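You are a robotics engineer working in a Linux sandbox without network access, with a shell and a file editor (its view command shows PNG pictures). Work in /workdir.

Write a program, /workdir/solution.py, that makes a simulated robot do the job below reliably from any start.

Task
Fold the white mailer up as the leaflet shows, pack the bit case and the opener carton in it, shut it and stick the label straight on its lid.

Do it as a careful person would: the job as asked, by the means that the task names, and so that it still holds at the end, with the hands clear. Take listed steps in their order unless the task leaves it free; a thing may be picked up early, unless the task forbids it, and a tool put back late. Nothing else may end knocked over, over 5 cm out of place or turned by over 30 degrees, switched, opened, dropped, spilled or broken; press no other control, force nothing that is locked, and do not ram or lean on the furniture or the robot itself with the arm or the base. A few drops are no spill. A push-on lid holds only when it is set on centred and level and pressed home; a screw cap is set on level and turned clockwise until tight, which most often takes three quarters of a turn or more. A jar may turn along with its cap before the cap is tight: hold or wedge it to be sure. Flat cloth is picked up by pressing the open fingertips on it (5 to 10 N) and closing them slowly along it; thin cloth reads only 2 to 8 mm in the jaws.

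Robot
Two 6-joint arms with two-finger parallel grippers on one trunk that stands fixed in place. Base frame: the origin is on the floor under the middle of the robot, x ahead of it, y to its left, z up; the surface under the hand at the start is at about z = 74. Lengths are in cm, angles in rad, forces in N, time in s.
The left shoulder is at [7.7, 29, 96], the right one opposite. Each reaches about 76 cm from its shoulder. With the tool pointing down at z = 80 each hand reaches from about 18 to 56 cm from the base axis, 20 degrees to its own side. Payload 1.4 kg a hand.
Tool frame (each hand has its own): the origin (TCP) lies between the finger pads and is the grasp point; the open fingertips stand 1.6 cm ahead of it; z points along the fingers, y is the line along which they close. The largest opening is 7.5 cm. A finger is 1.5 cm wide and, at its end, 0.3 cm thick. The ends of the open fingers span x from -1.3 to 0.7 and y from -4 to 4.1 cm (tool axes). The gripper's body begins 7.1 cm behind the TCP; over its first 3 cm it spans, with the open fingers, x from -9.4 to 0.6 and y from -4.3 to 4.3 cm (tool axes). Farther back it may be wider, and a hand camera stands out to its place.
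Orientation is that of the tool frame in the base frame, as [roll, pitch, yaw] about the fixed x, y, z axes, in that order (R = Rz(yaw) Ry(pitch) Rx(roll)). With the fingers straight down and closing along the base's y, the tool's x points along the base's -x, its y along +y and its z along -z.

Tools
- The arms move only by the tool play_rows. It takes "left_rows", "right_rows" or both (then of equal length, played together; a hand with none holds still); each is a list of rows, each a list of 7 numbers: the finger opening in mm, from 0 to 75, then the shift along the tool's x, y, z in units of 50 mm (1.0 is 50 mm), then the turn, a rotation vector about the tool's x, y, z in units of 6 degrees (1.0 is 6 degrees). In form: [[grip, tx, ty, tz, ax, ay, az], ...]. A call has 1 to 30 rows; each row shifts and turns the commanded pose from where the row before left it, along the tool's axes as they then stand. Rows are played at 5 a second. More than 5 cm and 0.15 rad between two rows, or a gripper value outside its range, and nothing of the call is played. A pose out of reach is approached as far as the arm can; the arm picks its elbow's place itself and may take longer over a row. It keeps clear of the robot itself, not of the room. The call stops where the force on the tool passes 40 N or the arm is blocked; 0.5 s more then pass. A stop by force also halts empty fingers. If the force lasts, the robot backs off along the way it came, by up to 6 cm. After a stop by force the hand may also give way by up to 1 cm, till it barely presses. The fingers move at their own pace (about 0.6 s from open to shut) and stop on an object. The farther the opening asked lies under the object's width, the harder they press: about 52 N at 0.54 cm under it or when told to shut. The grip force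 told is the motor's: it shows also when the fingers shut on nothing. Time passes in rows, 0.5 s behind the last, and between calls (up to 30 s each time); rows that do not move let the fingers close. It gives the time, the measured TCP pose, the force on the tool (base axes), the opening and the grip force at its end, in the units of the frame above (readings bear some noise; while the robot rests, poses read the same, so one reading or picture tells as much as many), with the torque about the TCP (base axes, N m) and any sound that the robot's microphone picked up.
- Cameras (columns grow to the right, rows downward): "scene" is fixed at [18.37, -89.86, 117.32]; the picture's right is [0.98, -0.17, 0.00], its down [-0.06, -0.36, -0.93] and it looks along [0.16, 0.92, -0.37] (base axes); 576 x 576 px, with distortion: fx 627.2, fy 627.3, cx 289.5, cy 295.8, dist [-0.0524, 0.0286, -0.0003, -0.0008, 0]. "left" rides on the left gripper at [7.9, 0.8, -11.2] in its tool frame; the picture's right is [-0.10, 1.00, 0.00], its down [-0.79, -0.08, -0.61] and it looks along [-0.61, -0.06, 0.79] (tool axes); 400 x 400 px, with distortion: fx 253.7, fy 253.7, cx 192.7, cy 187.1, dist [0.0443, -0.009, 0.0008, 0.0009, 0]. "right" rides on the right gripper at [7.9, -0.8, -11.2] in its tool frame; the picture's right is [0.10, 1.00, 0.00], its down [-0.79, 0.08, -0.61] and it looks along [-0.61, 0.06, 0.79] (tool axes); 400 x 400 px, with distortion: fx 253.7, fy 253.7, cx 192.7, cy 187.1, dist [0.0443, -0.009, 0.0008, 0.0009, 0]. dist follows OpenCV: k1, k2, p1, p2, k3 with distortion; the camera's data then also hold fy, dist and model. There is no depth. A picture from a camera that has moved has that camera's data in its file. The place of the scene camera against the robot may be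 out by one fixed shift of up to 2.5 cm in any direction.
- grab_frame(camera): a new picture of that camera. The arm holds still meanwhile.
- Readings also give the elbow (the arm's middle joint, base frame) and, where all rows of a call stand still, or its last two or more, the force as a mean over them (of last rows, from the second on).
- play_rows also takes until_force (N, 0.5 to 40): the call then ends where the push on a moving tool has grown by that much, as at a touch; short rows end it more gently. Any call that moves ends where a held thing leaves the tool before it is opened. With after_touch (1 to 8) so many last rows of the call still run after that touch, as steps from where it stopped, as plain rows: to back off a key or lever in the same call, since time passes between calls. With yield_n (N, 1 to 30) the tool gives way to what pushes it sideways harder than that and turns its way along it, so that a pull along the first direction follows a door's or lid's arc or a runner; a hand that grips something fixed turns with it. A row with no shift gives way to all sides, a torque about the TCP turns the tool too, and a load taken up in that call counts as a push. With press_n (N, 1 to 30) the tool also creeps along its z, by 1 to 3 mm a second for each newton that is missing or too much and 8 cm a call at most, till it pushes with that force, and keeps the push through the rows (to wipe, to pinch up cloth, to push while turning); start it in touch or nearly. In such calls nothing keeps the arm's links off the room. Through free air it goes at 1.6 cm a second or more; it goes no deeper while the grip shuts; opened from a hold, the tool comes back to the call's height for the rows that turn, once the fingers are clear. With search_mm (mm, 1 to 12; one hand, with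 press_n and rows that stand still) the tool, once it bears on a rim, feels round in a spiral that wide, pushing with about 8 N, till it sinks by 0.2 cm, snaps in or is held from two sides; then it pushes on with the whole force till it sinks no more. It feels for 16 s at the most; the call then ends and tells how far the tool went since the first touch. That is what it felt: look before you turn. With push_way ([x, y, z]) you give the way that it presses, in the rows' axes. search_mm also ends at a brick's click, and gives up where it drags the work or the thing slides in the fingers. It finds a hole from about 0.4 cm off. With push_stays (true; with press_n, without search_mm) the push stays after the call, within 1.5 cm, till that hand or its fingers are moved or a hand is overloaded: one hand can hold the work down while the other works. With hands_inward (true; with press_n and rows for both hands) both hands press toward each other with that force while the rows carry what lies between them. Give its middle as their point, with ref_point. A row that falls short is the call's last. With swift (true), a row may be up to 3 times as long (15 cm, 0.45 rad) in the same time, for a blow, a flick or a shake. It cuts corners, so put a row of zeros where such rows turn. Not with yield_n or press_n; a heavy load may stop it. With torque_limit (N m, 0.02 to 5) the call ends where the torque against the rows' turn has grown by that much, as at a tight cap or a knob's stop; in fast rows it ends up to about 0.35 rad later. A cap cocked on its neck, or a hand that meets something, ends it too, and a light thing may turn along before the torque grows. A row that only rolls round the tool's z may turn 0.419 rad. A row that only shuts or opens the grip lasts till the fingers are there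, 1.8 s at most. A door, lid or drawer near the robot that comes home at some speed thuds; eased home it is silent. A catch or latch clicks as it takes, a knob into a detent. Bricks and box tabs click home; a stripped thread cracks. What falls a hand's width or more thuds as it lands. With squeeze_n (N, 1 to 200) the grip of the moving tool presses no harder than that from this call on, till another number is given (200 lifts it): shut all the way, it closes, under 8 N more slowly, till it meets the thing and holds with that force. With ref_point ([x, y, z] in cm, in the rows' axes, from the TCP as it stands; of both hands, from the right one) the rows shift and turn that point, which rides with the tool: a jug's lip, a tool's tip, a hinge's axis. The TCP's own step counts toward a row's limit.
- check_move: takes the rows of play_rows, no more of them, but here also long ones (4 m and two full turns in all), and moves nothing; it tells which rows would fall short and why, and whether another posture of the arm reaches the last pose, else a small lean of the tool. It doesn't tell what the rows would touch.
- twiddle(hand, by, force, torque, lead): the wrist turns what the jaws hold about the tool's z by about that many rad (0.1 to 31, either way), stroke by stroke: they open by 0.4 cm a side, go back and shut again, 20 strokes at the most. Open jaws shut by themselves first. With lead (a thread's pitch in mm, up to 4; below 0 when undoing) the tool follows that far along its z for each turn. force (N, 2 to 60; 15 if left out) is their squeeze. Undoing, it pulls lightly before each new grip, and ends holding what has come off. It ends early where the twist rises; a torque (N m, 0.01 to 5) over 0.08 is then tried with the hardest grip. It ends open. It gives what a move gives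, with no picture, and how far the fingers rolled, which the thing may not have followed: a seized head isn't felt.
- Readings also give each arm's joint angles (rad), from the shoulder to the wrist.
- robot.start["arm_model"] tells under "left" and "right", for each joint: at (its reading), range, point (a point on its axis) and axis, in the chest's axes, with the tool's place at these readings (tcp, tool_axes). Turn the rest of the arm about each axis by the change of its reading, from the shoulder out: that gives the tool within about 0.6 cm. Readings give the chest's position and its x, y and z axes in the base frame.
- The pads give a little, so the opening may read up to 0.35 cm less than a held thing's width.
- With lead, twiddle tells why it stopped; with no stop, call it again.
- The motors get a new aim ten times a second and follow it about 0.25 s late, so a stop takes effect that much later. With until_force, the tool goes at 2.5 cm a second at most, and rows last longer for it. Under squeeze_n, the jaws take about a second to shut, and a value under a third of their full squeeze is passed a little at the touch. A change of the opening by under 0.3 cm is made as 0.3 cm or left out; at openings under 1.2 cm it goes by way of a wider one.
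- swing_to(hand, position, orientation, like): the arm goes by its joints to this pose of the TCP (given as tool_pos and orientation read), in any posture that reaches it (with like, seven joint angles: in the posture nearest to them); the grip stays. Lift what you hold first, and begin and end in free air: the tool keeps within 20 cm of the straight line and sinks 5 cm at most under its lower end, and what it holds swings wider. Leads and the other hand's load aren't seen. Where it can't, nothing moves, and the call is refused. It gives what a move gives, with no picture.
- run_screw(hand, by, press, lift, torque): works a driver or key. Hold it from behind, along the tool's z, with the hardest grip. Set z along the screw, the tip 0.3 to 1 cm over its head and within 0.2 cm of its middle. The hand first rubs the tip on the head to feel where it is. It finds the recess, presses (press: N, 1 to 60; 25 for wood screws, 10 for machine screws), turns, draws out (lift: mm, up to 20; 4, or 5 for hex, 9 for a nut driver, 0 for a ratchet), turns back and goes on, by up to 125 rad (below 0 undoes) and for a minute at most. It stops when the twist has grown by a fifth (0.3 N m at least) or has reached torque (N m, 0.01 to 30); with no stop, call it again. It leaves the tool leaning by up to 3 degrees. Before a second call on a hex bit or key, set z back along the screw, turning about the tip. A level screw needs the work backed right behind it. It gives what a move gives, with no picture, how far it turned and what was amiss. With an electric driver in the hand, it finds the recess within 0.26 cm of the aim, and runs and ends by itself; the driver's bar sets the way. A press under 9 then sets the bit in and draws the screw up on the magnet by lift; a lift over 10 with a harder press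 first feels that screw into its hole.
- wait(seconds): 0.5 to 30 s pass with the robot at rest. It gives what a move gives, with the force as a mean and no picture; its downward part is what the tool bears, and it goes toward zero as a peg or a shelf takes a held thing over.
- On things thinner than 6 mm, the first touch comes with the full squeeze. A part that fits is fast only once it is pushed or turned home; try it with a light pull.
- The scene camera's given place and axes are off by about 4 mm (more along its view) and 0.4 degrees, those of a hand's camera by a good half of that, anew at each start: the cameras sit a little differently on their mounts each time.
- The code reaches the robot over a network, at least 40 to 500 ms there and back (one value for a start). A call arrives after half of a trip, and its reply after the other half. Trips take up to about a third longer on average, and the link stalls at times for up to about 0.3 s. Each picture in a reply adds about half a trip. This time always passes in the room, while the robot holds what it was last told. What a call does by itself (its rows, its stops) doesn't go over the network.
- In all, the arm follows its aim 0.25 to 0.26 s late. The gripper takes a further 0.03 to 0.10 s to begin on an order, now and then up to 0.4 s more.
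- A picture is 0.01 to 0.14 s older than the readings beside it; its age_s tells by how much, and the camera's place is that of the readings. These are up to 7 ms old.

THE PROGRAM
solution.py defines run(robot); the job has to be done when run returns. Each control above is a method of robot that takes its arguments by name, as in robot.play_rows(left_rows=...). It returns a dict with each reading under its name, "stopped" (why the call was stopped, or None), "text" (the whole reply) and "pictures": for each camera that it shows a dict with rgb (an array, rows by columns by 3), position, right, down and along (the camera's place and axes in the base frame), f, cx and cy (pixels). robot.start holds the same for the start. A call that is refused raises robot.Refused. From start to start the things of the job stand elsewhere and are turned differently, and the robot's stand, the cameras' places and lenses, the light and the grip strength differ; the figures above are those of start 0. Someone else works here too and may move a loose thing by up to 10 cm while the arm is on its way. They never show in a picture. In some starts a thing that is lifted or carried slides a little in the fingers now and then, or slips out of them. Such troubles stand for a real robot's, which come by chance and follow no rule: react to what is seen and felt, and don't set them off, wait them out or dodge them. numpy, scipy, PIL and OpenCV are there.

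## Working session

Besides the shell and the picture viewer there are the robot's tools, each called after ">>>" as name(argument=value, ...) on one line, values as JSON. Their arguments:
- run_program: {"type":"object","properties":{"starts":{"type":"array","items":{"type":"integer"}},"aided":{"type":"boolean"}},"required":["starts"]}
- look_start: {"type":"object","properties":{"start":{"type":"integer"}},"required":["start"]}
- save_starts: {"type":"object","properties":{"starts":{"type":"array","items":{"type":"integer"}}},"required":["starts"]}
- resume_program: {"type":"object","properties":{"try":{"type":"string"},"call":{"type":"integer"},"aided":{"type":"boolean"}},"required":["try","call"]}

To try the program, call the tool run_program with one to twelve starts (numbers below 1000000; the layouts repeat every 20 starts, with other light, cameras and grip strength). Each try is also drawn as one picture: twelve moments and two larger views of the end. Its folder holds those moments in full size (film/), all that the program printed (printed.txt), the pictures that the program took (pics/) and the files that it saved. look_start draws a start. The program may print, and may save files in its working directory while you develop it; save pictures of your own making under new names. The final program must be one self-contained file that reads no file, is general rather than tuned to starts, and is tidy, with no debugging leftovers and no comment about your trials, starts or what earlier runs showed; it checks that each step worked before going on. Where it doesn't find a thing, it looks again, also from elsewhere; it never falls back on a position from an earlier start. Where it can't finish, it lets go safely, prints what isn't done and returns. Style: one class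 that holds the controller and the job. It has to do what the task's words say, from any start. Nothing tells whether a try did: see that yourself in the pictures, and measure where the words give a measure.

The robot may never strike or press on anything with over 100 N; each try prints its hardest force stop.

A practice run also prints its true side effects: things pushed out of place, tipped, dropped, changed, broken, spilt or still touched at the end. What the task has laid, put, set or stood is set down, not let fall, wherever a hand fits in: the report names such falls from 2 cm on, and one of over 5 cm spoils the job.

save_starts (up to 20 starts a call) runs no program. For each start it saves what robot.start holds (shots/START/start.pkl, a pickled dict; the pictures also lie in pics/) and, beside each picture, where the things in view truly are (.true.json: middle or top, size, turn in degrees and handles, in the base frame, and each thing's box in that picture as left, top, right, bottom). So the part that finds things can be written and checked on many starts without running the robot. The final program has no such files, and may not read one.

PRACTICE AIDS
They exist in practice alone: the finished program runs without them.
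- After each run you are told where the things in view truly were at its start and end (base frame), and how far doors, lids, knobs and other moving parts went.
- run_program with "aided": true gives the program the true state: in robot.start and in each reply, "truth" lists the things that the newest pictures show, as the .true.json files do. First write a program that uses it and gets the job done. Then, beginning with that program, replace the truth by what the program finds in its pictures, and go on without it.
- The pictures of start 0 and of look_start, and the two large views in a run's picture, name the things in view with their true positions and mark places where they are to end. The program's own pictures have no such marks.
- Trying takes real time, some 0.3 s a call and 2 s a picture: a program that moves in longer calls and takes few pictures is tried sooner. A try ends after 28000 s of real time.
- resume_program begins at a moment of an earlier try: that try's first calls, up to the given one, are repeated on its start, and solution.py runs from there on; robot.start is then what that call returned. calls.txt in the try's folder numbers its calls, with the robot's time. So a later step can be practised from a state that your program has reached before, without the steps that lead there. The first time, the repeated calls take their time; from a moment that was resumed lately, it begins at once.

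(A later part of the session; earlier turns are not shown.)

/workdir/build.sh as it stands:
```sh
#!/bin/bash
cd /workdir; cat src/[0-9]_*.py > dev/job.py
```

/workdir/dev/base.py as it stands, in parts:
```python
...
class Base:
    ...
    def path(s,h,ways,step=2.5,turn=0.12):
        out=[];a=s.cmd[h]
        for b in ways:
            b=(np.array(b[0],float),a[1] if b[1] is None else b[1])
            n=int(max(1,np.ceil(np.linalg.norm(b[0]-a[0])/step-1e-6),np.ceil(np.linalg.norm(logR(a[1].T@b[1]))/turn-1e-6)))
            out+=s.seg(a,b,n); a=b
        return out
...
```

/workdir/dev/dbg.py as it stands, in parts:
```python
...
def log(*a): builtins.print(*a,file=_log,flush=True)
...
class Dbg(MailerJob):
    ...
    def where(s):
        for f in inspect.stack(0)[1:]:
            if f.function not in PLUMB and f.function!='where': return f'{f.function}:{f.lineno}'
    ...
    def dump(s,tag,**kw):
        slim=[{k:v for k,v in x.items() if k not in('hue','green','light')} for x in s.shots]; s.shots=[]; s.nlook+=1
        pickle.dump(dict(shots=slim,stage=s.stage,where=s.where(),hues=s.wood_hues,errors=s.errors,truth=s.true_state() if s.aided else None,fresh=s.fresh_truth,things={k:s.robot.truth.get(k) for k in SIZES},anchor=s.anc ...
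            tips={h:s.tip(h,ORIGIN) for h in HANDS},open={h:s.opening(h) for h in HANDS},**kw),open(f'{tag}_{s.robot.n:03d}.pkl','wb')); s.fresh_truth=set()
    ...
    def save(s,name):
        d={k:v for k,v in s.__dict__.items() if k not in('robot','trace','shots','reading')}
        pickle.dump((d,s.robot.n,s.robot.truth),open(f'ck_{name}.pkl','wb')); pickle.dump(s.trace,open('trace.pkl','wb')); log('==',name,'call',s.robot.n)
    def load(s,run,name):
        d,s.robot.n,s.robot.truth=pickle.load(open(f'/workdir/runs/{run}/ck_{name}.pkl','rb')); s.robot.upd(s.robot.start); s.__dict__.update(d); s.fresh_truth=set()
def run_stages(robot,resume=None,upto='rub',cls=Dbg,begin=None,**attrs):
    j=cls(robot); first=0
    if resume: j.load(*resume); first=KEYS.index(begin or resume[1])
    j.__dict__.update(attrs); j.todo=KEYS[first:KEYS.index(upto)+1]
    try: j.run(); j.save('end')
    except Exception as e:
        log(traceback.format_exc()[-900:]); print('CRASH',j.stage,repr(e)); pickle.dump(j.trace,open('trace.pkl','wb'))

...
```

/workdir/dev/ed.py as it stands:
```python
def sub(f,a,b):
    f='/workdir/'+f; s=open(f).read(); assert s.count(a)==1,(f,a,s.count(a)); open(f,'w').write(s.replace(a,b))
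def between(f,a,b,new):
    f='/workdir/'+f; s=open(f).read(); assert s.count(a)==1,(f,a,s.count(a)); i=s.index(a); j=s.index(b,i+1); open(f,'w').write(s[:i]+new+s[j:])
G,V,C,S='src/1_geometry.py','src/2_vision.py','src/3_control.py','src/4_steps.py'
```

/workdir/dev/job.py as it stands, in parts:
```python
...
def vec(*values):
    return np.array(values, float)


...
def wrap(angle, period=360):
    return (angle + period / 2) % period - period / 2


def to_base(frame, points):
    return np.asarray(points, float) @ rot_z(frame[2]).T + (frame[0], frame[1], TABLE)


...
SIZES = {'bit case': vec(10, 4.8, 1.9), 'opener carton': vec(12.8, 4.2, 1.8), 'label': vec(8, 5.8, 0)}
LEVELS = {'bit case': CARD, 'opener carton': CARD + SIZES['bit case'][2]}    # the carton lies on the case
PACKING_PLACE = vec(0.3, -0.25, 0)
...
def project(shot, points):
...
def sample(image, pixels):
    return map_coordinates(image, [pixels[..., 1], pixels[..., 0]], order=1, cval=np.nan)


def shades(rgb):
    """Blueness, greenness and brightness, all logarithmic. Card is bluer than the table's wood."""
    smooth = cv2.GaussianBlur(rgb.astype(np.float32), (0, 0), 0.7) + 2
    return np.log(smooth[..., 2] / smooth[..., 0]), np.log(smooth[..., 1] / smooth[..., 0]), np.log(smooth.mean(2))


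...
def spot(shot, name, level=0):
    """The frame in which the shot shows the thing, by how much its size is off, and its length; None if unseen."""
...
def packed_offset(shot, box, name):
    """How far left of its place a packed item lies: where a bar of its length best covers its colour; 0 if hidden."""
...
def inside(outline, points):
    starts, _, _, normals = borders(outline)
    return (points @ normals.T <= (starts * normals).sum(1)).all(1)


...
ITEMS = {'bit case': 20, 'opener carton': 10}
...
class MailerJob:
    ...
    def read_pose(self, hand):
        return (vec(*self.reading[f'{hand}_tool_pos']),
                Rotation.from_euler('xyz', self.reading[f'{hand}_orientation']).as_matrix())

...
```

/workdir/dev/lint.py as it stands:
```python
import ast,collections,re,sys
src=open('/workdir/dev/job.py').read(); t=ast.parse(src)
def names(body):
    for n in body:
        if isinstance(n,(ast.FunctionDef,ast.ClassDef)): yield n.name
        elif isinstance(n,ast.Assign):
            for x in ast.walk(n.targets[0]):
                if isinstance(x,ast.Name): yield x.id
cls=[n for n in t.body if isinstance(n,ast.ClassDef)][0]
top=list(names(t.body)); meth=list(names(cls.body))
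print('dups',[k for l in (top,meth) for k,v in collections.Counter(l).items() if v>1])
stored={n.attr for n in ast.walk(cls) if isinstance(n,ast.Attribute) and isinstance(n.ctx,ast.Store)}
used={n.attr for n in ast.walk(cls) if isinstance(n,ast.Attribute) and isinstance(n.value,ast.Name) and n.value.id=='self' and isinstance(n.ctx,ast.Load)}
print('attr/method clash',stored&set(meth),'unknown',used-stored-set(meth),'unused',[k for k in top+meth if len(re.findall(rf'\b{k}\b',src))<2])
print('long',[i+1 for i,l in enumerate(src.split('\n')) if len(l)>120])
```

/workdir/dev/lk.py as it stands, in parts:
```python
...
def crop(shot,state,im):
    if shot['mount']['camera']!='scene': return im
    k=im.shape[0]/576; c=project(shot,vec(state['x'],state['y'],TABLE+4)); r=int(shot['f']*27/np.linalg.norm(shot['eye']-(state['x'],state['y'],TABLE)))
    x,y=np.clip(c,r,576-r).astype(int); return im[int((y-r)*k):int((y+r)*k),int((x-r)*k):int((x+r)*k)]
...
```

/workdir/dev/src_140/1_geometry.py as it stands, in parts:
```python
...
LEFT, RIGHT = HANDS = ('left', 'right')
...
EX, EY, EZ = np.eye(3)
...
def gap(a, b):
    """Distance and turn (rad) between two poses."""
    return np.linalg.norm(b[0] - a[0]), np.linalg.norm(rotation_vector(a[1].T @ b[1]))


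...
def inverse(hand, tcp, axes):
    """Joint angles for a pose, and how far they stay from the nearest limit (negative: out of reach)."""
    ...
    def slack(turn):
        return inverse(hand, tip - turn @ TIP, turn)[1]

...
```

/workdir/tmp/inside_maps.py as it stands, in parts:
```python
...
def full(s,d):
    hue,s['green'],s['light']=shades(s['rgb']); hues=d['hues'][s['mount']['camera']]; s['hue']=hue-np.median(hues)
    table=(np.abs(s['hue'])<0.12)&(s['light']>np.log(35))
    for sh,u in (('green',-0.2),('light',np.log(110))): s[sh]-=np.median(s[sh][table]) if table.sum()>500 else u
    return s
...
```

```bash
cd /workdir && cp solution.py dev/cand_151.py && ls runs/151_start247/pics | sed -n '150,400p' | tr '\n' ' ' | sed 's/\.png//g; s/[0-9a-z_]*\.json //g' | cut -c1-2200; echo; ls runs/151_start246/pics | grep -c png
```

```text
198_right 199_scene 216_left 217_right 218_scene 235_left 236_right 238_scene 247_left 248_right 249_scene 260_left 261_right 262_scene 269_left 270_right 271_scene 299_left 300_right 301_scene 310_left 311_right 312_scene 323_left 324_right 325_scene 332_left 333_right 334_scene 361_left 362_right 363_scene 369_left 370_right 371_scene 381_left 382_right 383_scene 391_left 392_right 393_scene 396_left 398_left 400_left 404_left 409_left 413_left 414_right 415_scene 418_left 420_left 422_left 426_left 431_left 435_left 436_right 437_scene 449_left 450_right 451_scene 453_left 467_left 468_right 469_scene 471_left 478_left 479_right 480_scene 493_left 494_right 495_scene 497_left 501_left 508_left 509_right 510_scene 512_left 526_left 527_right 528_scene 530_left 537_left 538_right 539_scene 552_left 553_right 554_scene 556_left 560_left 567_left 568_right 569_scene 571_left 585_left 586_right 587_scene 589_left 596_left 597_right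 598_scene 611_left 612_right 613_scene 615_left 619_left 626_left 627_right 628_scene 630_left 649_left 650_right 651_scene 664_left 665_right 666_scene 668_left 672_left 679_left 680_right 681_scene 683_left 687_left 694_left 695_right 696_scene 698_left 

201
```

View /workdir/runs/151_start247/film.png

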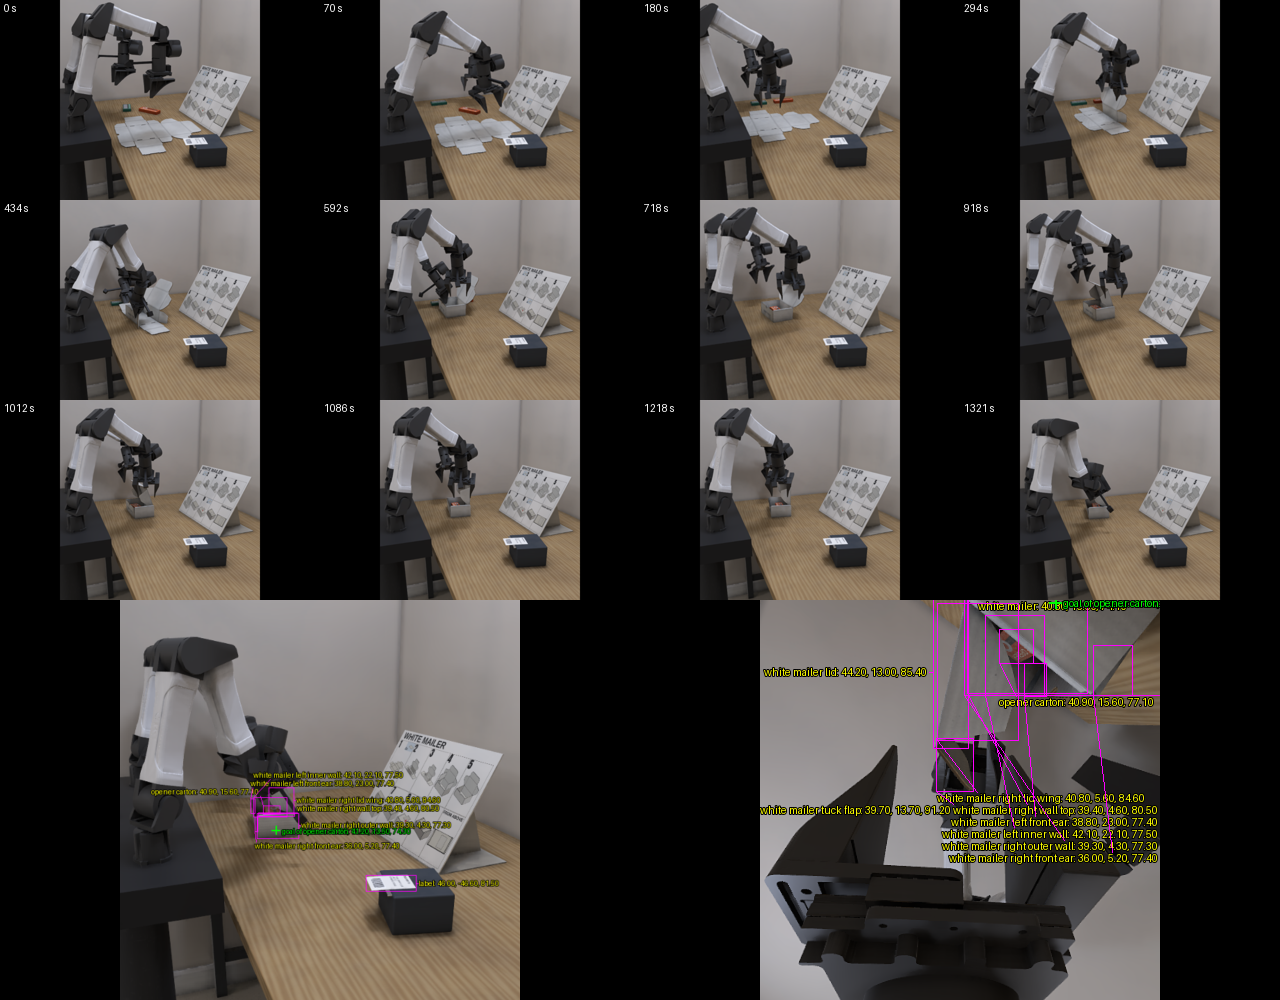

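```bash
cd /workdir && python3 - <<'E'
from PIL import Image,ImageDraw
ns=[453,471,497,512,530,556,571,589,615,630,668,683]
out=Image.new('RGB',(4*390,3*260))
for i,n in enumerate(ns):
    im=Image.open(f'runs/151_start247/pics/{n}_left.png').convert('RGB').crop((85,40,295,180)).resize((390,260),Image.LANCZOS)
    ImageDraw.Draw(im).text((2,2),str(n),fill=(255,255,0)); out.paste(im,(i%4*390,i//4*260))
out.save('tmp/v247.png')
E
```

```text
(no output)
```

View /workdir/tmp/v247.png

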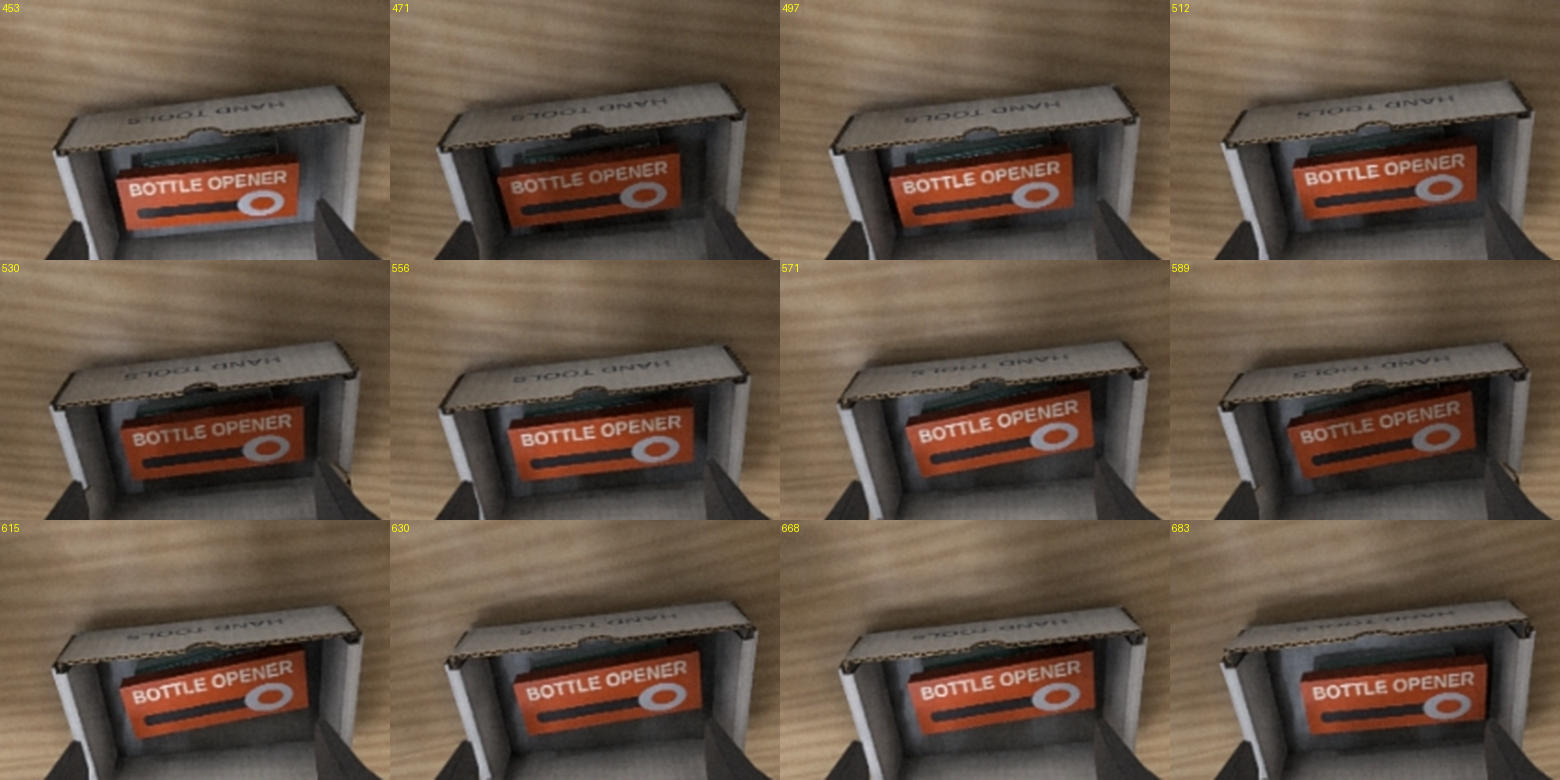

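```bash
cd /workdir && python3 - <<'E'
import sys; sys.path.insert(0,'/workdir/dev')
from job import *
from PIL import Image,ImageDraw
ns=[453,471,497,530,556,589]
out=Image.new('RGB',(3*420,4*200))
for i,n in enumerate(ns):
    rgb=np.array(Image.open(f'runs/151_start247/pics/{n}_left.png').convert('RGB'))
    h,g,l=shades(rgb); t=(slice(20,60),slice(100,300)); g-=np.median(g[t]); l-=np.median(l[t])
    for k,a in enumerate((np.clip((g-0.1)/0.5,0,1),np.clip((l+2.4)/2.4,0,1))):
        im=Image.fromarray((a*255).astype(np.uint8)).convert('RGB').crop((110,85,290,171)).resize((420,200),Image.NEAREST)
        ImageDraw.Draw(im).text((2,2),str(n),fill=(255,255,0)); out.paste(im,(i%3*420,(i//3*2+k)*200))
    print(n,rgb[120:150,243:252].reshape(-1,3).mean(0).round(1),rgb[t].reshape(-1,3).mean(0).round(1))
out.save('tmp/v247.png')
E
```

```text
453 [79.1 61.  57.2] [129.8 110.3  88. ]
471 [27.5 25.7 23.5] [115.9  98.4  78.6]
497 [41.4 38.7 37.5] [127.2 107.9  85.9]
530 [63.3 31.1 20. ] [123.7 104.9  83.4]
556 [77.1 40.9 29.1] [124.4 105.3  83.7]
589 [56.4 30.2 21.2] [122.2 103.3  82. ]
```

View /workdir/tmp/v247.png

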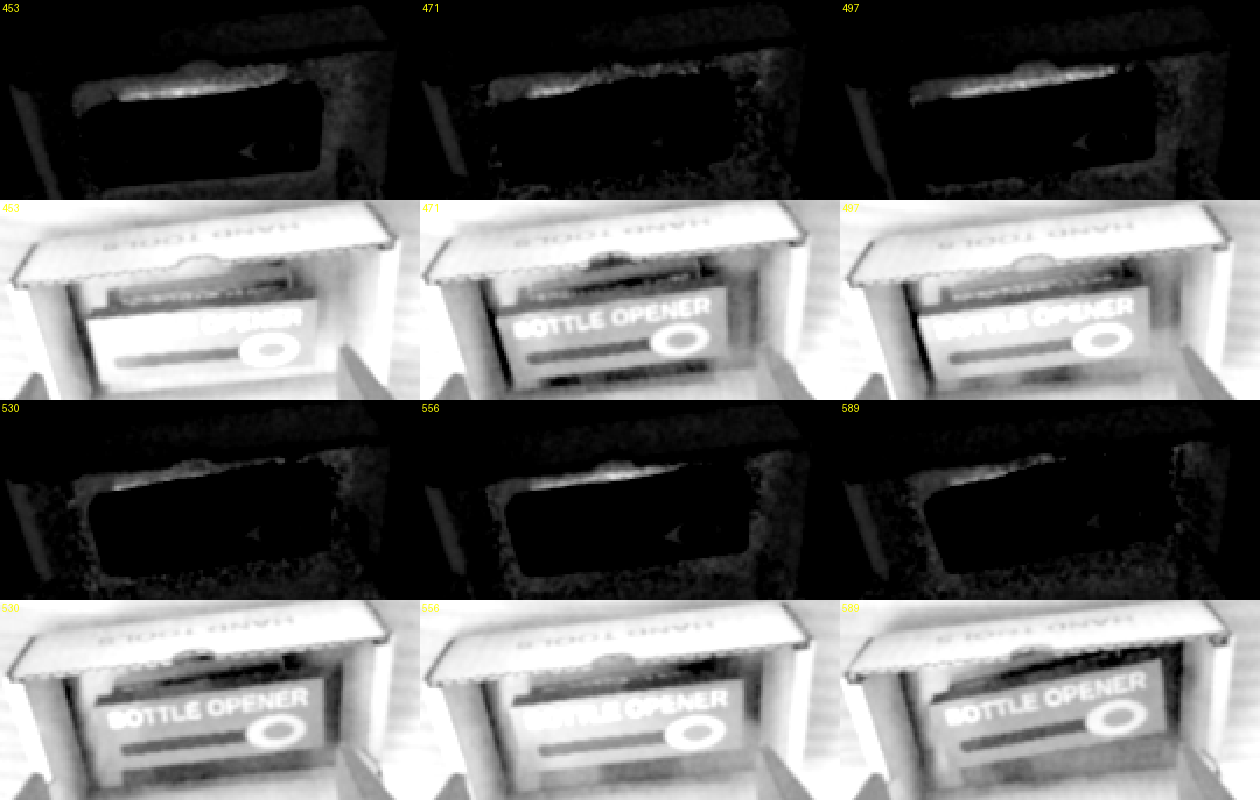

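```bash
cd /workdir && cat > tmp/inside_data.py <<'E'
import sys,glob,pickle,json; sys.path.insert(0,'/workdir/dev'); sys.path.insert(0,'/workdir/tmp')
from job import *
from inside_maps import full
from PIL import Image,ImageDraw
def dumps(runs):
    D=[]
    for f in sorted(sum((glob.glob(f'runs/{r}_start*/inside_*.pkl') for r in runs),[])):
        d=pickle.load(open(f,'rb')); D.append((f[5:8]+' '+f[14:17]+' '+f[-7:-4],full(d['shots'][-1],d),d['box'],d['true']['bit case'][1]-0.25))
    return D
def fronts(run):
    """front views of unaided runs; the box frame is fitted to the picture"""
    D=[]
    for dirn in sorted(glob.glob(f'runs/{run}_start*')):
        for f in sorted(glob.glob(dirn+'/pics/*_left.json')):
            j=json.load(open(f)); j=j.get('camera',j) if isinstance(j.get('camera'),dict) else j
            if j['position'][2]<104 or j['position'][0]>31 or int(f[-13:-10])<350 or abs(j['position'][1]-8)>9: continue
            u,_,v=np.linalg.svd(np.c_[j['right'],j['down'],j['along']])
            s={'fy':j['f'],'dist':np.zeros(5),**j,'eye':vec(*j['position']),'axes':u@v,'rgb':np.array(Image.open(f[:-4]+'png').convert('RGB')),'table front':21,'mount':{'camera':'left'}}
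            hue=shades(s['rgb'])[0]; full(s,{'hues':{'left':[np.median(hue[20:70,100:300])]}})
            seen=spot(s,'opener carton',LEVELS['opener carton'])
            if seen: D.append((f[5:8]+' '+f[14:17]+' '+f[-13:-10],s,vec(*seen[0][:2],wrap(seen[0][2]-90,180)),None))
    return D
if __name__=='__main__':
    D=dumps([148,150])+fronts(151); pickle.dump(D,open('tmp/inside_all.pkl','wb')); print(len(D))
    tiles=[]
    for tag,s,box,t in D:
        ys=np.arange(-9,9,0.1); xs=np.arange(-4.5,3.5,0.1)
        px=project(s,to_base(box,np.stack(np.broadcast_arrays(xs[:,None],ys,2.16),-1)))
        g=sample(s['green']-s['hue']/2,px)
        im=Image.fromarray((np.clip(np.nan_to_num(g)/0.25,0,1)*255).astype(np.uint8)).convert('RGB'); Dr=ImageDraw.Draw(im)
        if t is not None:
            for e in (-5,5): u=(t+e+9)*10; Dr.line((u,0,u,6),fill=(255,0,0))
        Dr.text((40,68),tag,fill=(255,255,0)); tiles.append(im)
    W=8; H=-(-len(tiles)//W); out=Image.new('RGB',(W*184,H*84),(0,0,90))
    for i,t in enumerate(tiles): out.paste(t,(i%W*184,i//W*84))
    out.save('tmp/inside.png')
E
python3 tmp/inside_data.py
```

```text
81
```

View /workdir/tmp/inside.png

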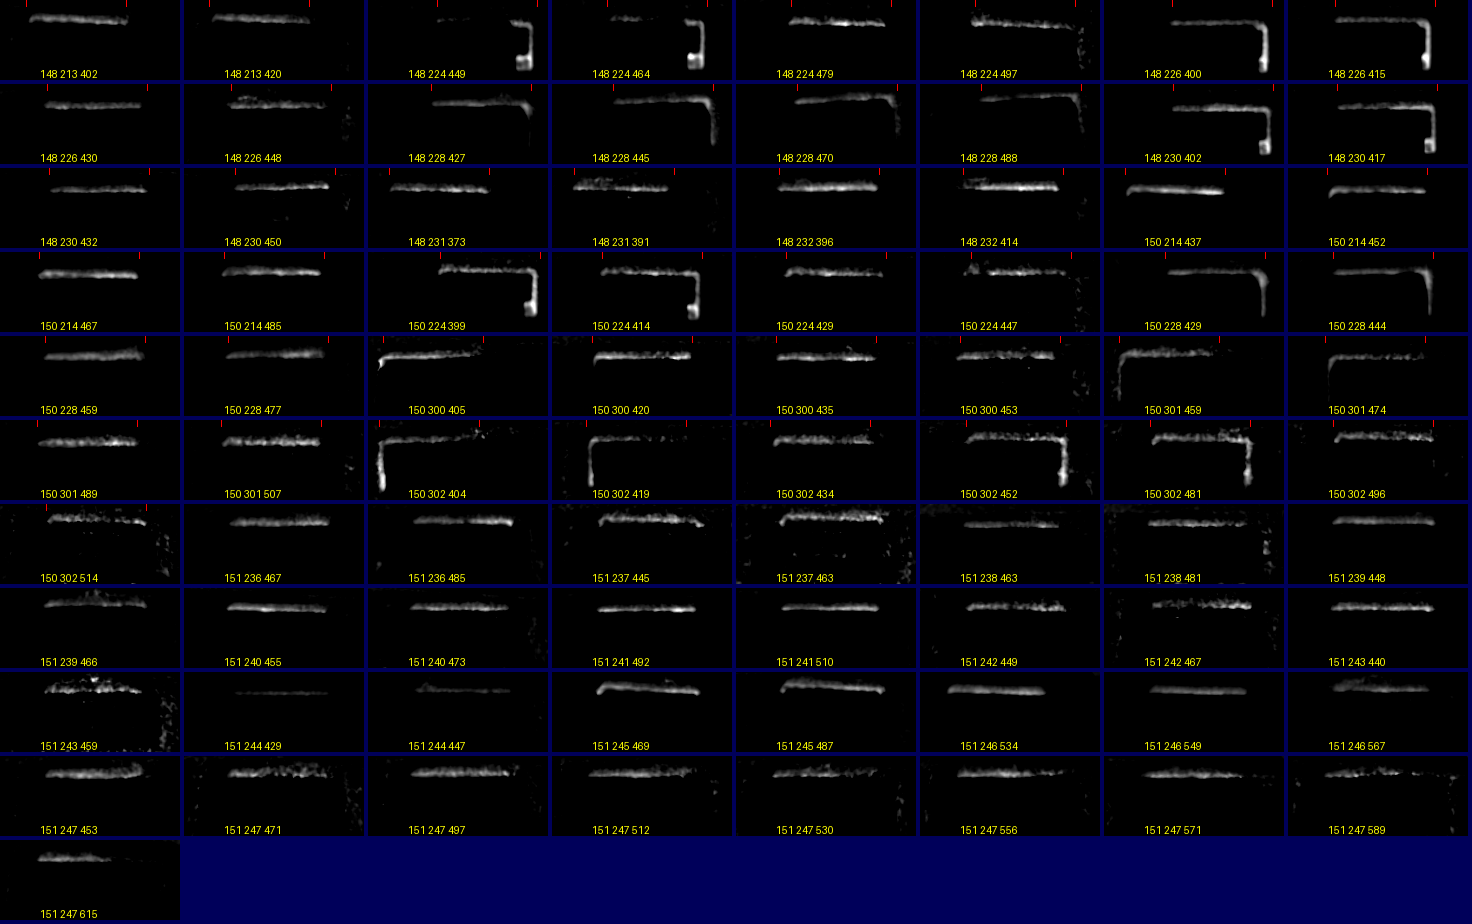

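```bash
cd /workdir && cat > tmp/inside_fit.py <<'E'
import sys,glob,pickle; sys.path.insert(0,'/workdir/dev')
from job import *
np.set_printoptions(suppress=True,precision=1,linewidth=250)
D=pickle.load(open('tmp/inside_all.pkl','rb'))
def fit(shot,box,name,k,top,cap,pull):
    size=SIZES[name]; ys=np.arange(-9,9,0.1)
    P=np.broadcast_arrays(np.arange(-4.5,3,0.1)[:,None],ys,LEVELS[name]+size[2])
    c=shot['green']-shot['hue']/2 if name=='bit case' else -shot['green']/8
    g=np.nan_to_num(sample(c,project(shot,to_base(box,np.stack(P,-1)))))
    g=np.clip(cv2.blur(g,(k,top)).max(0),0,cap)
    bar=np.ones(round(size[0]*10)); off=np.convolve(ys,bar/len(bar),'valid')-PACKING_PLACE[1]
    return off[np.argmax(0.1*np.convolve(g,bar,'valid')-pull*np.abs(off))]
for k,top,cap,pull in ((5,3,0.1,0.02),(7,3,0.1,0.03),(5,5,0.1,0.02),(7,5,0.08,0.02),(9,3,0.1,0.03),(5,3,0.1,0.04),(7,5,0.1,0.03)):
    r=np.array([fit(s,b,'bit case',k,top,cap,pull) for _,s,b,t in D]); T=np.array([np.nan if t is None else t for *_,t in D]); m=~np.isnan(T)
    e=(r-T)[m]; print(k,top,cap,pull,'err mean %.2f sd %.2f max %.1f'%(e.mean(),e.std(),np.abs(e).max()),'big',np.c_[T,r][m&(np.abs(T)>1.5)].T.round(1).tolist()[1],'unaided',r[~m][[0,1,3,5,7,9,13,15,17,19,21,22,23,24,25,26,27,28,29,30,31]])
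print(T[m&(np.abs(T)>1.5)])
E
python3 tmp/inside_fit.py
```

```text
5 3 0.1 0.02 err mean 0.02 sd 0.25 max 0.5 big [2.8, 1.6, 1.2, 1.3, 2.8, 2.6, 2.5, 2.1, 2.2, 3.0, -1.6, -1.8, -1.6, 3.2, 2.6, -2.8, -2.7, -2.9] unaided [ 0.7  0.8  0.6  0.4  0.7  0.2  1.   0.4  0.3  0.8  0.4  0.3  0.6  0.5  0.4 -0.  -0.  -0.  -0.  -0.1 -0.1]
7 3 0.1 0.03 err mean 0.02 sd 0.27 max 0.6 big [2.9, 1.6, 1.2, 1.2, 2.8, 2.6, 2.4, 2.0, 2.1, 3.0, -1.5, -1.7, -1.6, 3.2, 2.6, -2.8, -2.6, -2.9] unaided [ 0.7  0.7  0.5  0.3  0.7  0.1  1.   0.3 -0.   0.8  0.4  0.1  0.5  0.5  0.4 -0.  -0.  -0.  -0.  -0.  -0.1]
5 5 0.1 0.02 err mean 0.02 sd 0.26 max 0.5 big [2.8, 1.6, 1.2, 1.3, 2.8, 2.6, 2.5, 2.1, 2.2, 3.0, -1.6, -1.7, -1.6, 3.2, 2.6, -2.8, -2.7, -2.9] unaided [ 0.7  0.8  0.6  0.4  0.7  0.2  1.   0.3  0.2  0.8  0.4  0.2  0.5  0.5  0.4 -0.  -0.  -0.  -0.  -0.1 -0. ]
7 5 0.08 0.02 err mean 0.03 sd 0.26 max 0.5 big [2.9, 1.6, 1.2, 1.3, 2.8, 2.6, 2.5, 2.1, 2.2, 3.1, -1.5, -1.7, -1.6, 3.2, 2.6, -2.8, -2.7, -3.0] unaided [ 0.7  0.8  0.6  0.4  0.7  0.2  1.   0.3  0.1  0.9  0.4  0.2  0.6  0.5  0.5 -0.  -0.  -0.  -0.  -0.  -0.1]
9 3 0.1 0.03 err mean 0.03 sd 0.28 max 0.6 big [2.9, 1.6, 1.2, 1.2, 2.8, 2.6, 2.3, 2.0, 2.1, 3.1, -1.5, -1.7, -1.5, 3.3, 2.6, -2.9, -2.2, -2.9] unaided [ 0.7  0.8  0.5  0.3  0.6  0.1  0.9  0.4 -0.   0.9  0.3  0.1  0.5  0.5  0.5 -0.  -0.  -0.  -0.  -0.  -0.1]
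5 3 0.1 0.04 err mean 0.00 sd 0.28 max 0.6 big [2.8, 1.5, 1.1, 1.2, 2.8, 2.5, 2.4, 2.0, 2.1, 3.0, -1.5, -1.7, -1.5, 3.2, 2.5, -2.8, -2.5, -2.7] unaided [ 0.7  0.7  0.5  0.3  0.6  0.1  1.   0.3 -0.   0.7  0.3 -0.   0.4  0.5  0.4 -0.  -0.  -0.  -0.  -0.  -0. ]
7 5 0.1 0.03 err mean 0.01 sd 0.30 max 0.6 big [2.9, 1.6, 1.1, 1.2, 2.8, 2.6, 2.5, 2.1, 2.1, 3.0, -1.4, -1.7, -1.5, 3.2, 2.6, -2.8, -2.6, -2.9] unaided [ 0.7  0.7  0.6  0.3  0.7  0.1  0.9  0.2 -0.   0.8  0.3 -0.   0.5  0.5  0.4 -0.  -0.  -0.  -0.  -0.  -0. ]
[ 3.   1.6  1.6  1.6  2.9  2.3  2.2  2.2  2.2  2.9 -1.8 -1.8 -1.8  3.3  2.1 -2.4 -2.5 -2.8]
```

```bash
cd /workdir && ls runs/151_start246/pics | grep png | sed 's/\.png//' | awk -F_ '$1>395 && $1<520' | tr '\n' ' '; grep -n "def past_glare" -B32 -A22 src/2_vision.py
```

```text
402_left 403_right 404_scene 406_left 407_right 408_scene 411_left 413_left 415_left 422_left 423_right 424_scene 426_left 427_right 428_scene 431_left 433_left 435_left 437_left 445_left 446_right 447_scene 449_left 450_right 451_scene 454_left 456_left 458_left 460_left 468_left 469_right 470_scene 472_left 473_right 474_scene 477_left 479_left 481_left 483_left 491_left 492_right 493_scene 495_left 496_right 497_scene 500_left 502_left 504_left 508_left 513_left 516_left 517_right 518_scene 79-
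80-
81-def patches(shot, mask, height, trim, bridge):
82-    """Frame, length and width of each patch that the mask makes on a level plane.
83-
84-    Spurs under `trim` mm are cut off, and pieces less than `bridge` mm apart count as one.
85-    """
86-    xs, ys = np.arange(16, 72, 0.1), np.arange(-62, 62, 0.1)
87-    image = (top_view(shot, mask, xs, ys, height) > 0.5).astype(np.uint8)
88-    image = cv2.morphologyEx(image, cv2.MORPH_CLOSE, disc(9))
89-    cv2.fillPoly(image, cv2.findContours(image, cv2.RETR_EXTERNAL, cv2.CHAIN_APPROX_SIMPLE)[0], 1)
90-    image = cv2.morphologyEx(image, cv2.MORPH_OPEN, disc(trim))
91-    groups = cv2.connectedComponents(cv2.dilate(image, np.ones((bridge, bridge), np.uint8)))[1] * image
92-    found = []
93-    for group in np.flatnonzero(np.bincount(groups.ravel())[1:] > 500) + 1:
94-        (column, row), (wide, high), angle = cv2.minAreaRect(cv2.findNonZero((groups == group).astype(np.uint8)))
95-        frame = vec(xs[0] + row / 10, ys[0] + column / 10, wrap(90 * (wide > high) - angle, 180))
96-        found.append((frame, vec(max(wide, high), min(wide, high)) / 10 + 0.1))
97-    return found
98-
99-
100-def block(shot, frame, outline, level, thickness):
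101-    """Frame, length and width of the block that shows this outline on its middle plane.
102-
103-    The outline is made by the top edges that face away from the camera and the bottom edges that face it.
104-    """
105-    eye = to_frame(frame, shot['eye'])
106-    edges = np.outer((1, -1), outline / 2) - eye[:2]
107-    edges *= (eye[2] - level - thickness * (edges * [[1], [-1]] > 0)) / (eye[2] - level - thickness / 2)
108-    return vec(*to_base(frame, (*eye[:2] + edges.mean(0), 0))[:2], frame[2]), edges[0] - edges[1]
109-
110-
111:def past_glare(shot, frame, seen, length, height):
112-    """Frame, length and width of a block with the end put back that glare has washed out, if any."""
113-    missing = length - seen[0]
114-    beyond = list(itertools.product(seen[0] / 2 + missing * vec(0.2, 0.5, 0.8), (-1, 0, 1), [height]))
115-    ends = to_base(frame, [beyond, np.multiply(beyond, (-1, 1, 1))])
116-    light = np.median(sample(shot['light'], project(shot, ends)), axis=1)
117-    if 0.7 < missing < 6 and light.min() > -0.9 and light.max() > max(0.2, light.min() + 0.2):
118-        middle = to_base(frame, np.sign(light[0] - light[1]) * missing / 2 * EX)
119-        return vec(*middle[:2], frame[2]), vec(length - 0.15 * missing, seen[1])
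120-    return frame, seen
121-
122-
123-def spot(shot, name, level=0):
124-    """The frame in which the shot shows the thing, by how much its size is off, and its length; None if unseen."""
125-    size = SIZES[name]
126-    if name == 'label':
127-        paper = (shot['hue'] > 0.2) & (shot['light'] > 0)
128-        feeder = (shot['hue'] > 0.35) & (np.abs(shot['light'] + 0.75) < 0.6)
129-        found = [patch for patch in patches(shot, paper, level, 31 if level else 9, 1) if not level
130-                 or top_view(shot, feeder, *(patch[0][:2, None] + np.arange(-7, 8)), level).mean() > 0.15]
131-    else:
132-        mask = (shot['green'] > 0.3 if name == 'bit case' else shot['green'] < ORANGE) & (shot['light'] > -1.8)
133-        found = [past_glare(shot, *block(shot, *patch, level, size[2]), size[0], level + size[2])
```

```bash
cd /workdir && python3 - <<'E'
import sys; sys.path.insert(0,'/workdir/dev')
from ed import *
between(V,'def packed_offset','\n\n# ---------------------------------------------------------------- fitting','''def packed_offset(shot, box, name):
    """How far left of its place a packed item lies: where a bar of its length best covers its colour.

    The colour is taken so that shaded card has none, and only clear colour draws the bar from the middle.
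    """
    size, ys = SIZES[name], np.arange(-9, 9, 0.1)
    top = np.broadcast_arrays(np.arange(-4.5, 3, 0.1)[:, None], ys, LEVELS[name] + size[2])
    colour = shot['green'] - shot['hue'] / 2 if name == 'bit case' else -shot['green'] / 8
    colour = cv2.blur(np.nan_to_num(sample(colour, project(shot, to_base(box, np.stack(top, -1))))), (5, 3))
    bar = np.ones(round(10 * size[0]))
    offsets = np.convolve(ys, bar / len(bar), 'valid') - PACKING_PLACE[1]
    return offsets[np.argmax(np.convolve(np.clip(colour.max(0), 0, 0.1), bar, 'valid') - 0.3 * np.abs(offsets))]
''')
E
./build.sh && python3 dev/lint.py && python3 - <<'E'
import sys,glob,pickle,json; sys.path.insert(0,'/workdir/dev'); sys.path.insert(0,'/workdir/tmp')
from job import *
from inside_maps import full
from PIL import Image,ImageDraw
np.set_printoptions(suppress=True,precision=1,linewidth=250)
E=[]
for f in sorted(glob.glob('runs/1[45][80]_start*/inside_*.pkl')):
    d=pickle.load(open(f,'rb')); s=full(d['shots'][-1],d); E.append([packed_offset(s,d['box'],n)-d['true'][n][1]+0.25 for n in ITEMS])
E=np.array(E); print(len(E),E.mean(0).round(2).tolist(),E.std(0).round(2).tolist(),np.abs(E).max(0))
ns=[411,413,415,431,433,435,437,454,456,458,460,500,502,504,508]
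out=Image.new('RGB',(5*300,3*300))
for i,n in enumerate(ns):
    j=json.load(open(f'runs/151_start246/pics/{n}_left.json'))
    im=Image.open(f'runs/151_start246/pics/{n}_left.png').convert('RGB').resize((300,300),Image.LANCZOS)
    ImageDraw.Draw(im).text((2,2),f"{n} {np.array(j['position'])}",fill=(255,255,0)); out.paste(im,(i%5*300,i//5*300))
out.save('tmp/v246.png')
E
```

```text
dups []
attr/method clash set() unknown set() unused ['__init__']
long []
49 [0.01, 0.11] [0.26, 0.14] [0.5 0.4]
```

View /workdir/tmp/v246.png

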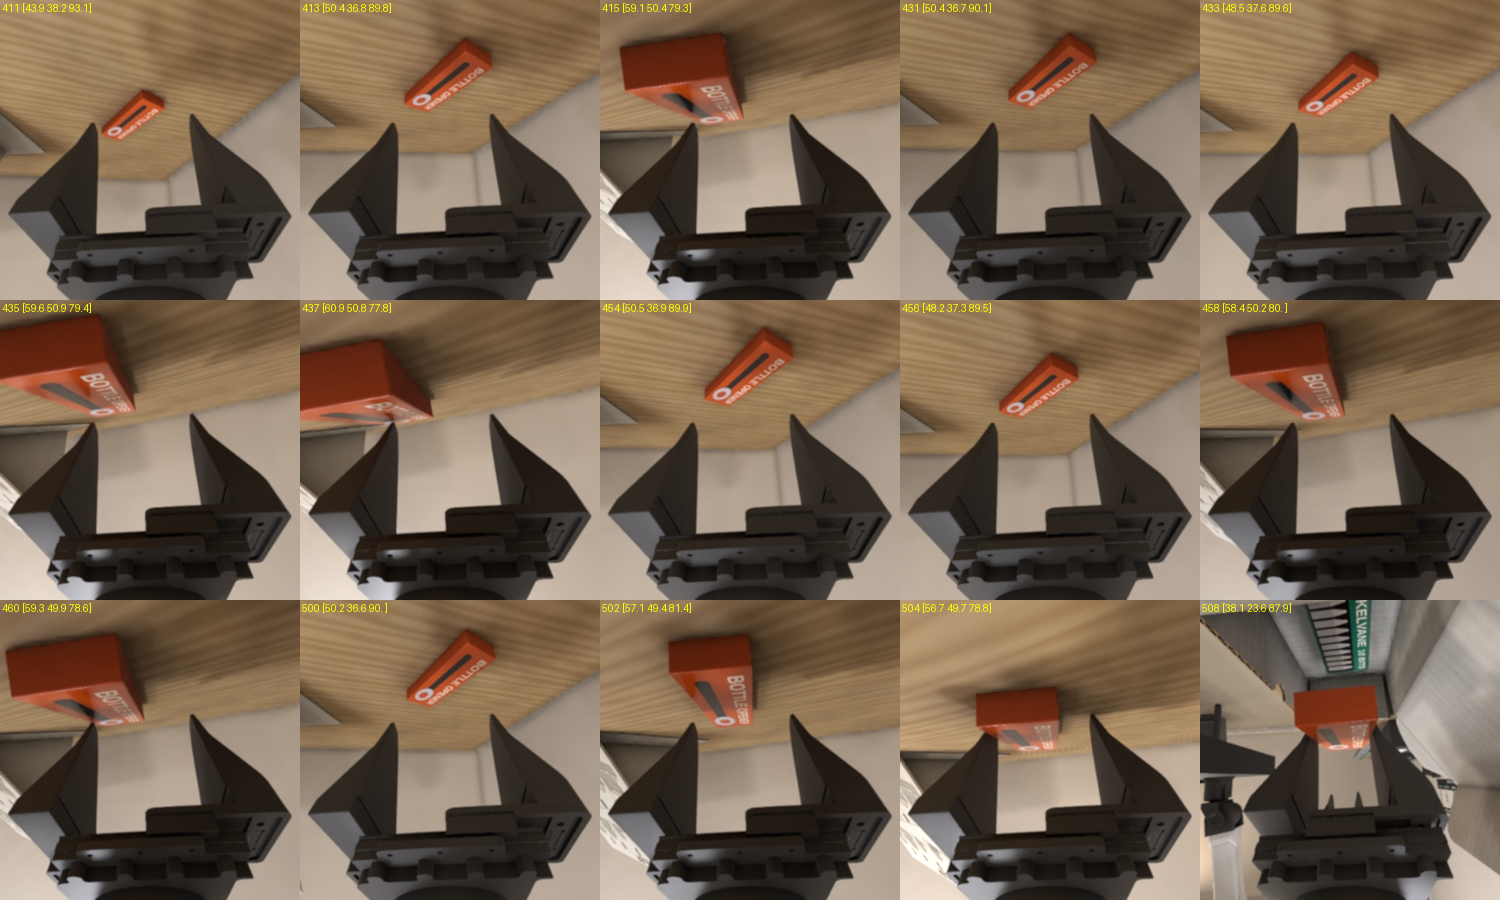

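```bash
cd /workdir && cat > solution.py <<'E'
import sys; sys.path.insert(0,'/workdir/dev')
from dbg import *
class T(Inside):
    def item_grasp(s,item,target):
        out=super().item_grasp(item,target); log('GRASP',item,out[0][:,2],[round(float(s.slack(LEFT,[(z*EZ,out[0])],item)),2) for z in (0.6,9)]); return out
    def log_call(s,hands,stop=None):
        super().log_call(hands,stop)
        if s.stage=='carton' and s.where().startswith('pick'): log('    joints',np.round(s.reading['left_joint angles'],2).tolist(),'mine',inverse(LEFT,*s.read_pose(LEFT))[0].round(2).tolist(),'cmd',inverse(LEFT,*s.commanded[LEFT])[0].round(2).tolist(),'gap',np.round(gap(s.commanded[LEFT],s.read_pose(LEFT)),2).tolist())
def run(robot): run_stages(robot,upto='carton',cls=T)
E
grep -n "def within_reach" -B48 -A16 src/1_geometry.py
```

```text
95-LINK_MASS = vec(1.4, 1.0, 0.45, 0.4, 0.6)           # kg
96-JOINT_SAG = vec(0, 0.0007, 0.0006, 0.009, 0.014, 0.002)     # rad / N m, unseen by the motors
97-# The shift by which an arm makes up for the zero errors of its three wrist joints: fixed part, then per rad.
98-WRIST_TRIM = np.array([[0.5, 23, -4.6, -0.6], [-0.4, 0.6, -13.2, 4], [0.1, -3.4, 1.1, 0.6]])
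99-# Spread of an arm's errors: joint zeros, camera shift and turn, sag per N m, base shift and turn.
100-ERROR_SPREAD = np.r_[np.radians([0.5, 0.5, 0.5, 3.5, 2, 2.5]), [0.2] * 3, [0.003] * 3,
101-                     [0.0005] * 3, [0.004] * 3, [0.35] * 3, [0.006] * 3]
102-
103-
104-def shoulder(hand):
105-    return vec(6, 30 * SIDE[hand], 96)
106-
107-
108-def forward(hand, q):
109-    """TCP, tool axes, and a point and the direction of each joint's axis."""
110-    side = SIDE[hand]
111-    swing = rotation(-side * q[0] * EZ)
112-    upper = swing @ rotation(q[1] * EY)
113-    lower = swing @ rotation((q[1] + q[2] - np.pi / 2) * EY)
114-    link = swing @ rotation((q[1] + q[2] + q[3] - np.pi) * EY)
115-    wrist = link @ rotation(side * (q[4] - np.pi / 2) * EX)
116-    axes = wrist @ rotation(side * q[5] * EZ) @ DOWN
117-    points = np.cumsum([shoulder(hand), 2 * swing[:, 0], 26.4 * upper[:, 2], lower @ (24.5, 0, 6),
118-                        -7.4 * link[:, 2], ORIGIN], axis=0)
119-    directions = np.array([-side * EZ, *[swing[:, 1]] * 3, side * link[:, 0], side * wrist[:, 2]])
120-    return points[5] + axes @ WRIST_TO_TCP, axes, points, directions
121-
122-
123-def inverse(hand, tcp, axes):
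124-    """Joint angles for a pose, and how far they stay from the nearest limit (negative: out of reach)."""
125-    side = SIDE[hand]
126-    wrist = tcp - axes @ WRIST_TO_TCP - shoulder(hand)
127-    swing = np.arctan2(wrist[1], wrist[0])
128-    m = rotation(-swing * EZ) @ axes @ DOWN
129-    pitch = np.arctan2(m[0, 2], m[2, 2])
130-    out = np.hypot(wrist[0], wrist[1]) - 2 + 7.4 * np.sin(pitch)
131-    up = wrist[2] + 7.4 * np.cos(pitch)
132-    upper, lower = 26.4, np.hypot(24.5, 6)
133-    stretch = (out ** 2 + up ** 2 - upper ** 2 - lower ** 2) / (2 * upper * lower)
134-    bend = np.arccos(np.clip(stretch, -1, 1))
135-    lift = np.arctan2(out, up) - np.arctan2(lower * np.sin(bend), upper + lower * np.cos(bend))
136-    elbow = bend - np.arctan2(24.5, 6) + np.pi / 2
137-    q = vec(-side * swing, lift, elbow, pitch - lift - elbow + np.pi,
138-            np.pi / 2 - side * np.arcsin(np.clip(m[1, 2], -1, 1)), side * np.arctan2(m[1, 0], m[1, 1]))
139-    slack = min((q - JOINT_RANGE[:, 0]).min(), (JOINT_RANGE[:, 1] - q).min(), bend - 0.25 - max(stretch - 1, 0))
140-    return q, slack
141-
142-
143:def within_reach(hand, tcp, axes):
144-    """The pose itself or, if it is out of reach, the pose leant a little about the fingertips."""
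145-    tip = tcp + axes @ TIP
146-
147-    def slack(turn):
148-        return inverse(hand, tip - turn @ TIP, turn)[1]
149-
150-    for _ in range(10):
151-        if slack(axes) < 0:
152-            axes = max((rotation(0.035 * axis) @ axes for axis in (EX, EY, EZ, -EX, -EY, -EZ)), key=slack)
153-    return tip - axes @ TIP, axes
154-
155-
156-def trunk_gap(tcp, axes):
157-    """How far the hand's camera and wrist stay from the robot's own foot."""
158-    points = tcp + np.array([(7.9, 0, -11.2), (-4.4, 0, -16.6), (-4.4, 0, -21)]) @ axes.T
159-    return np.maximum(points[:, 0] - 16, points[:, 2] - 86.5).min() - 3
```

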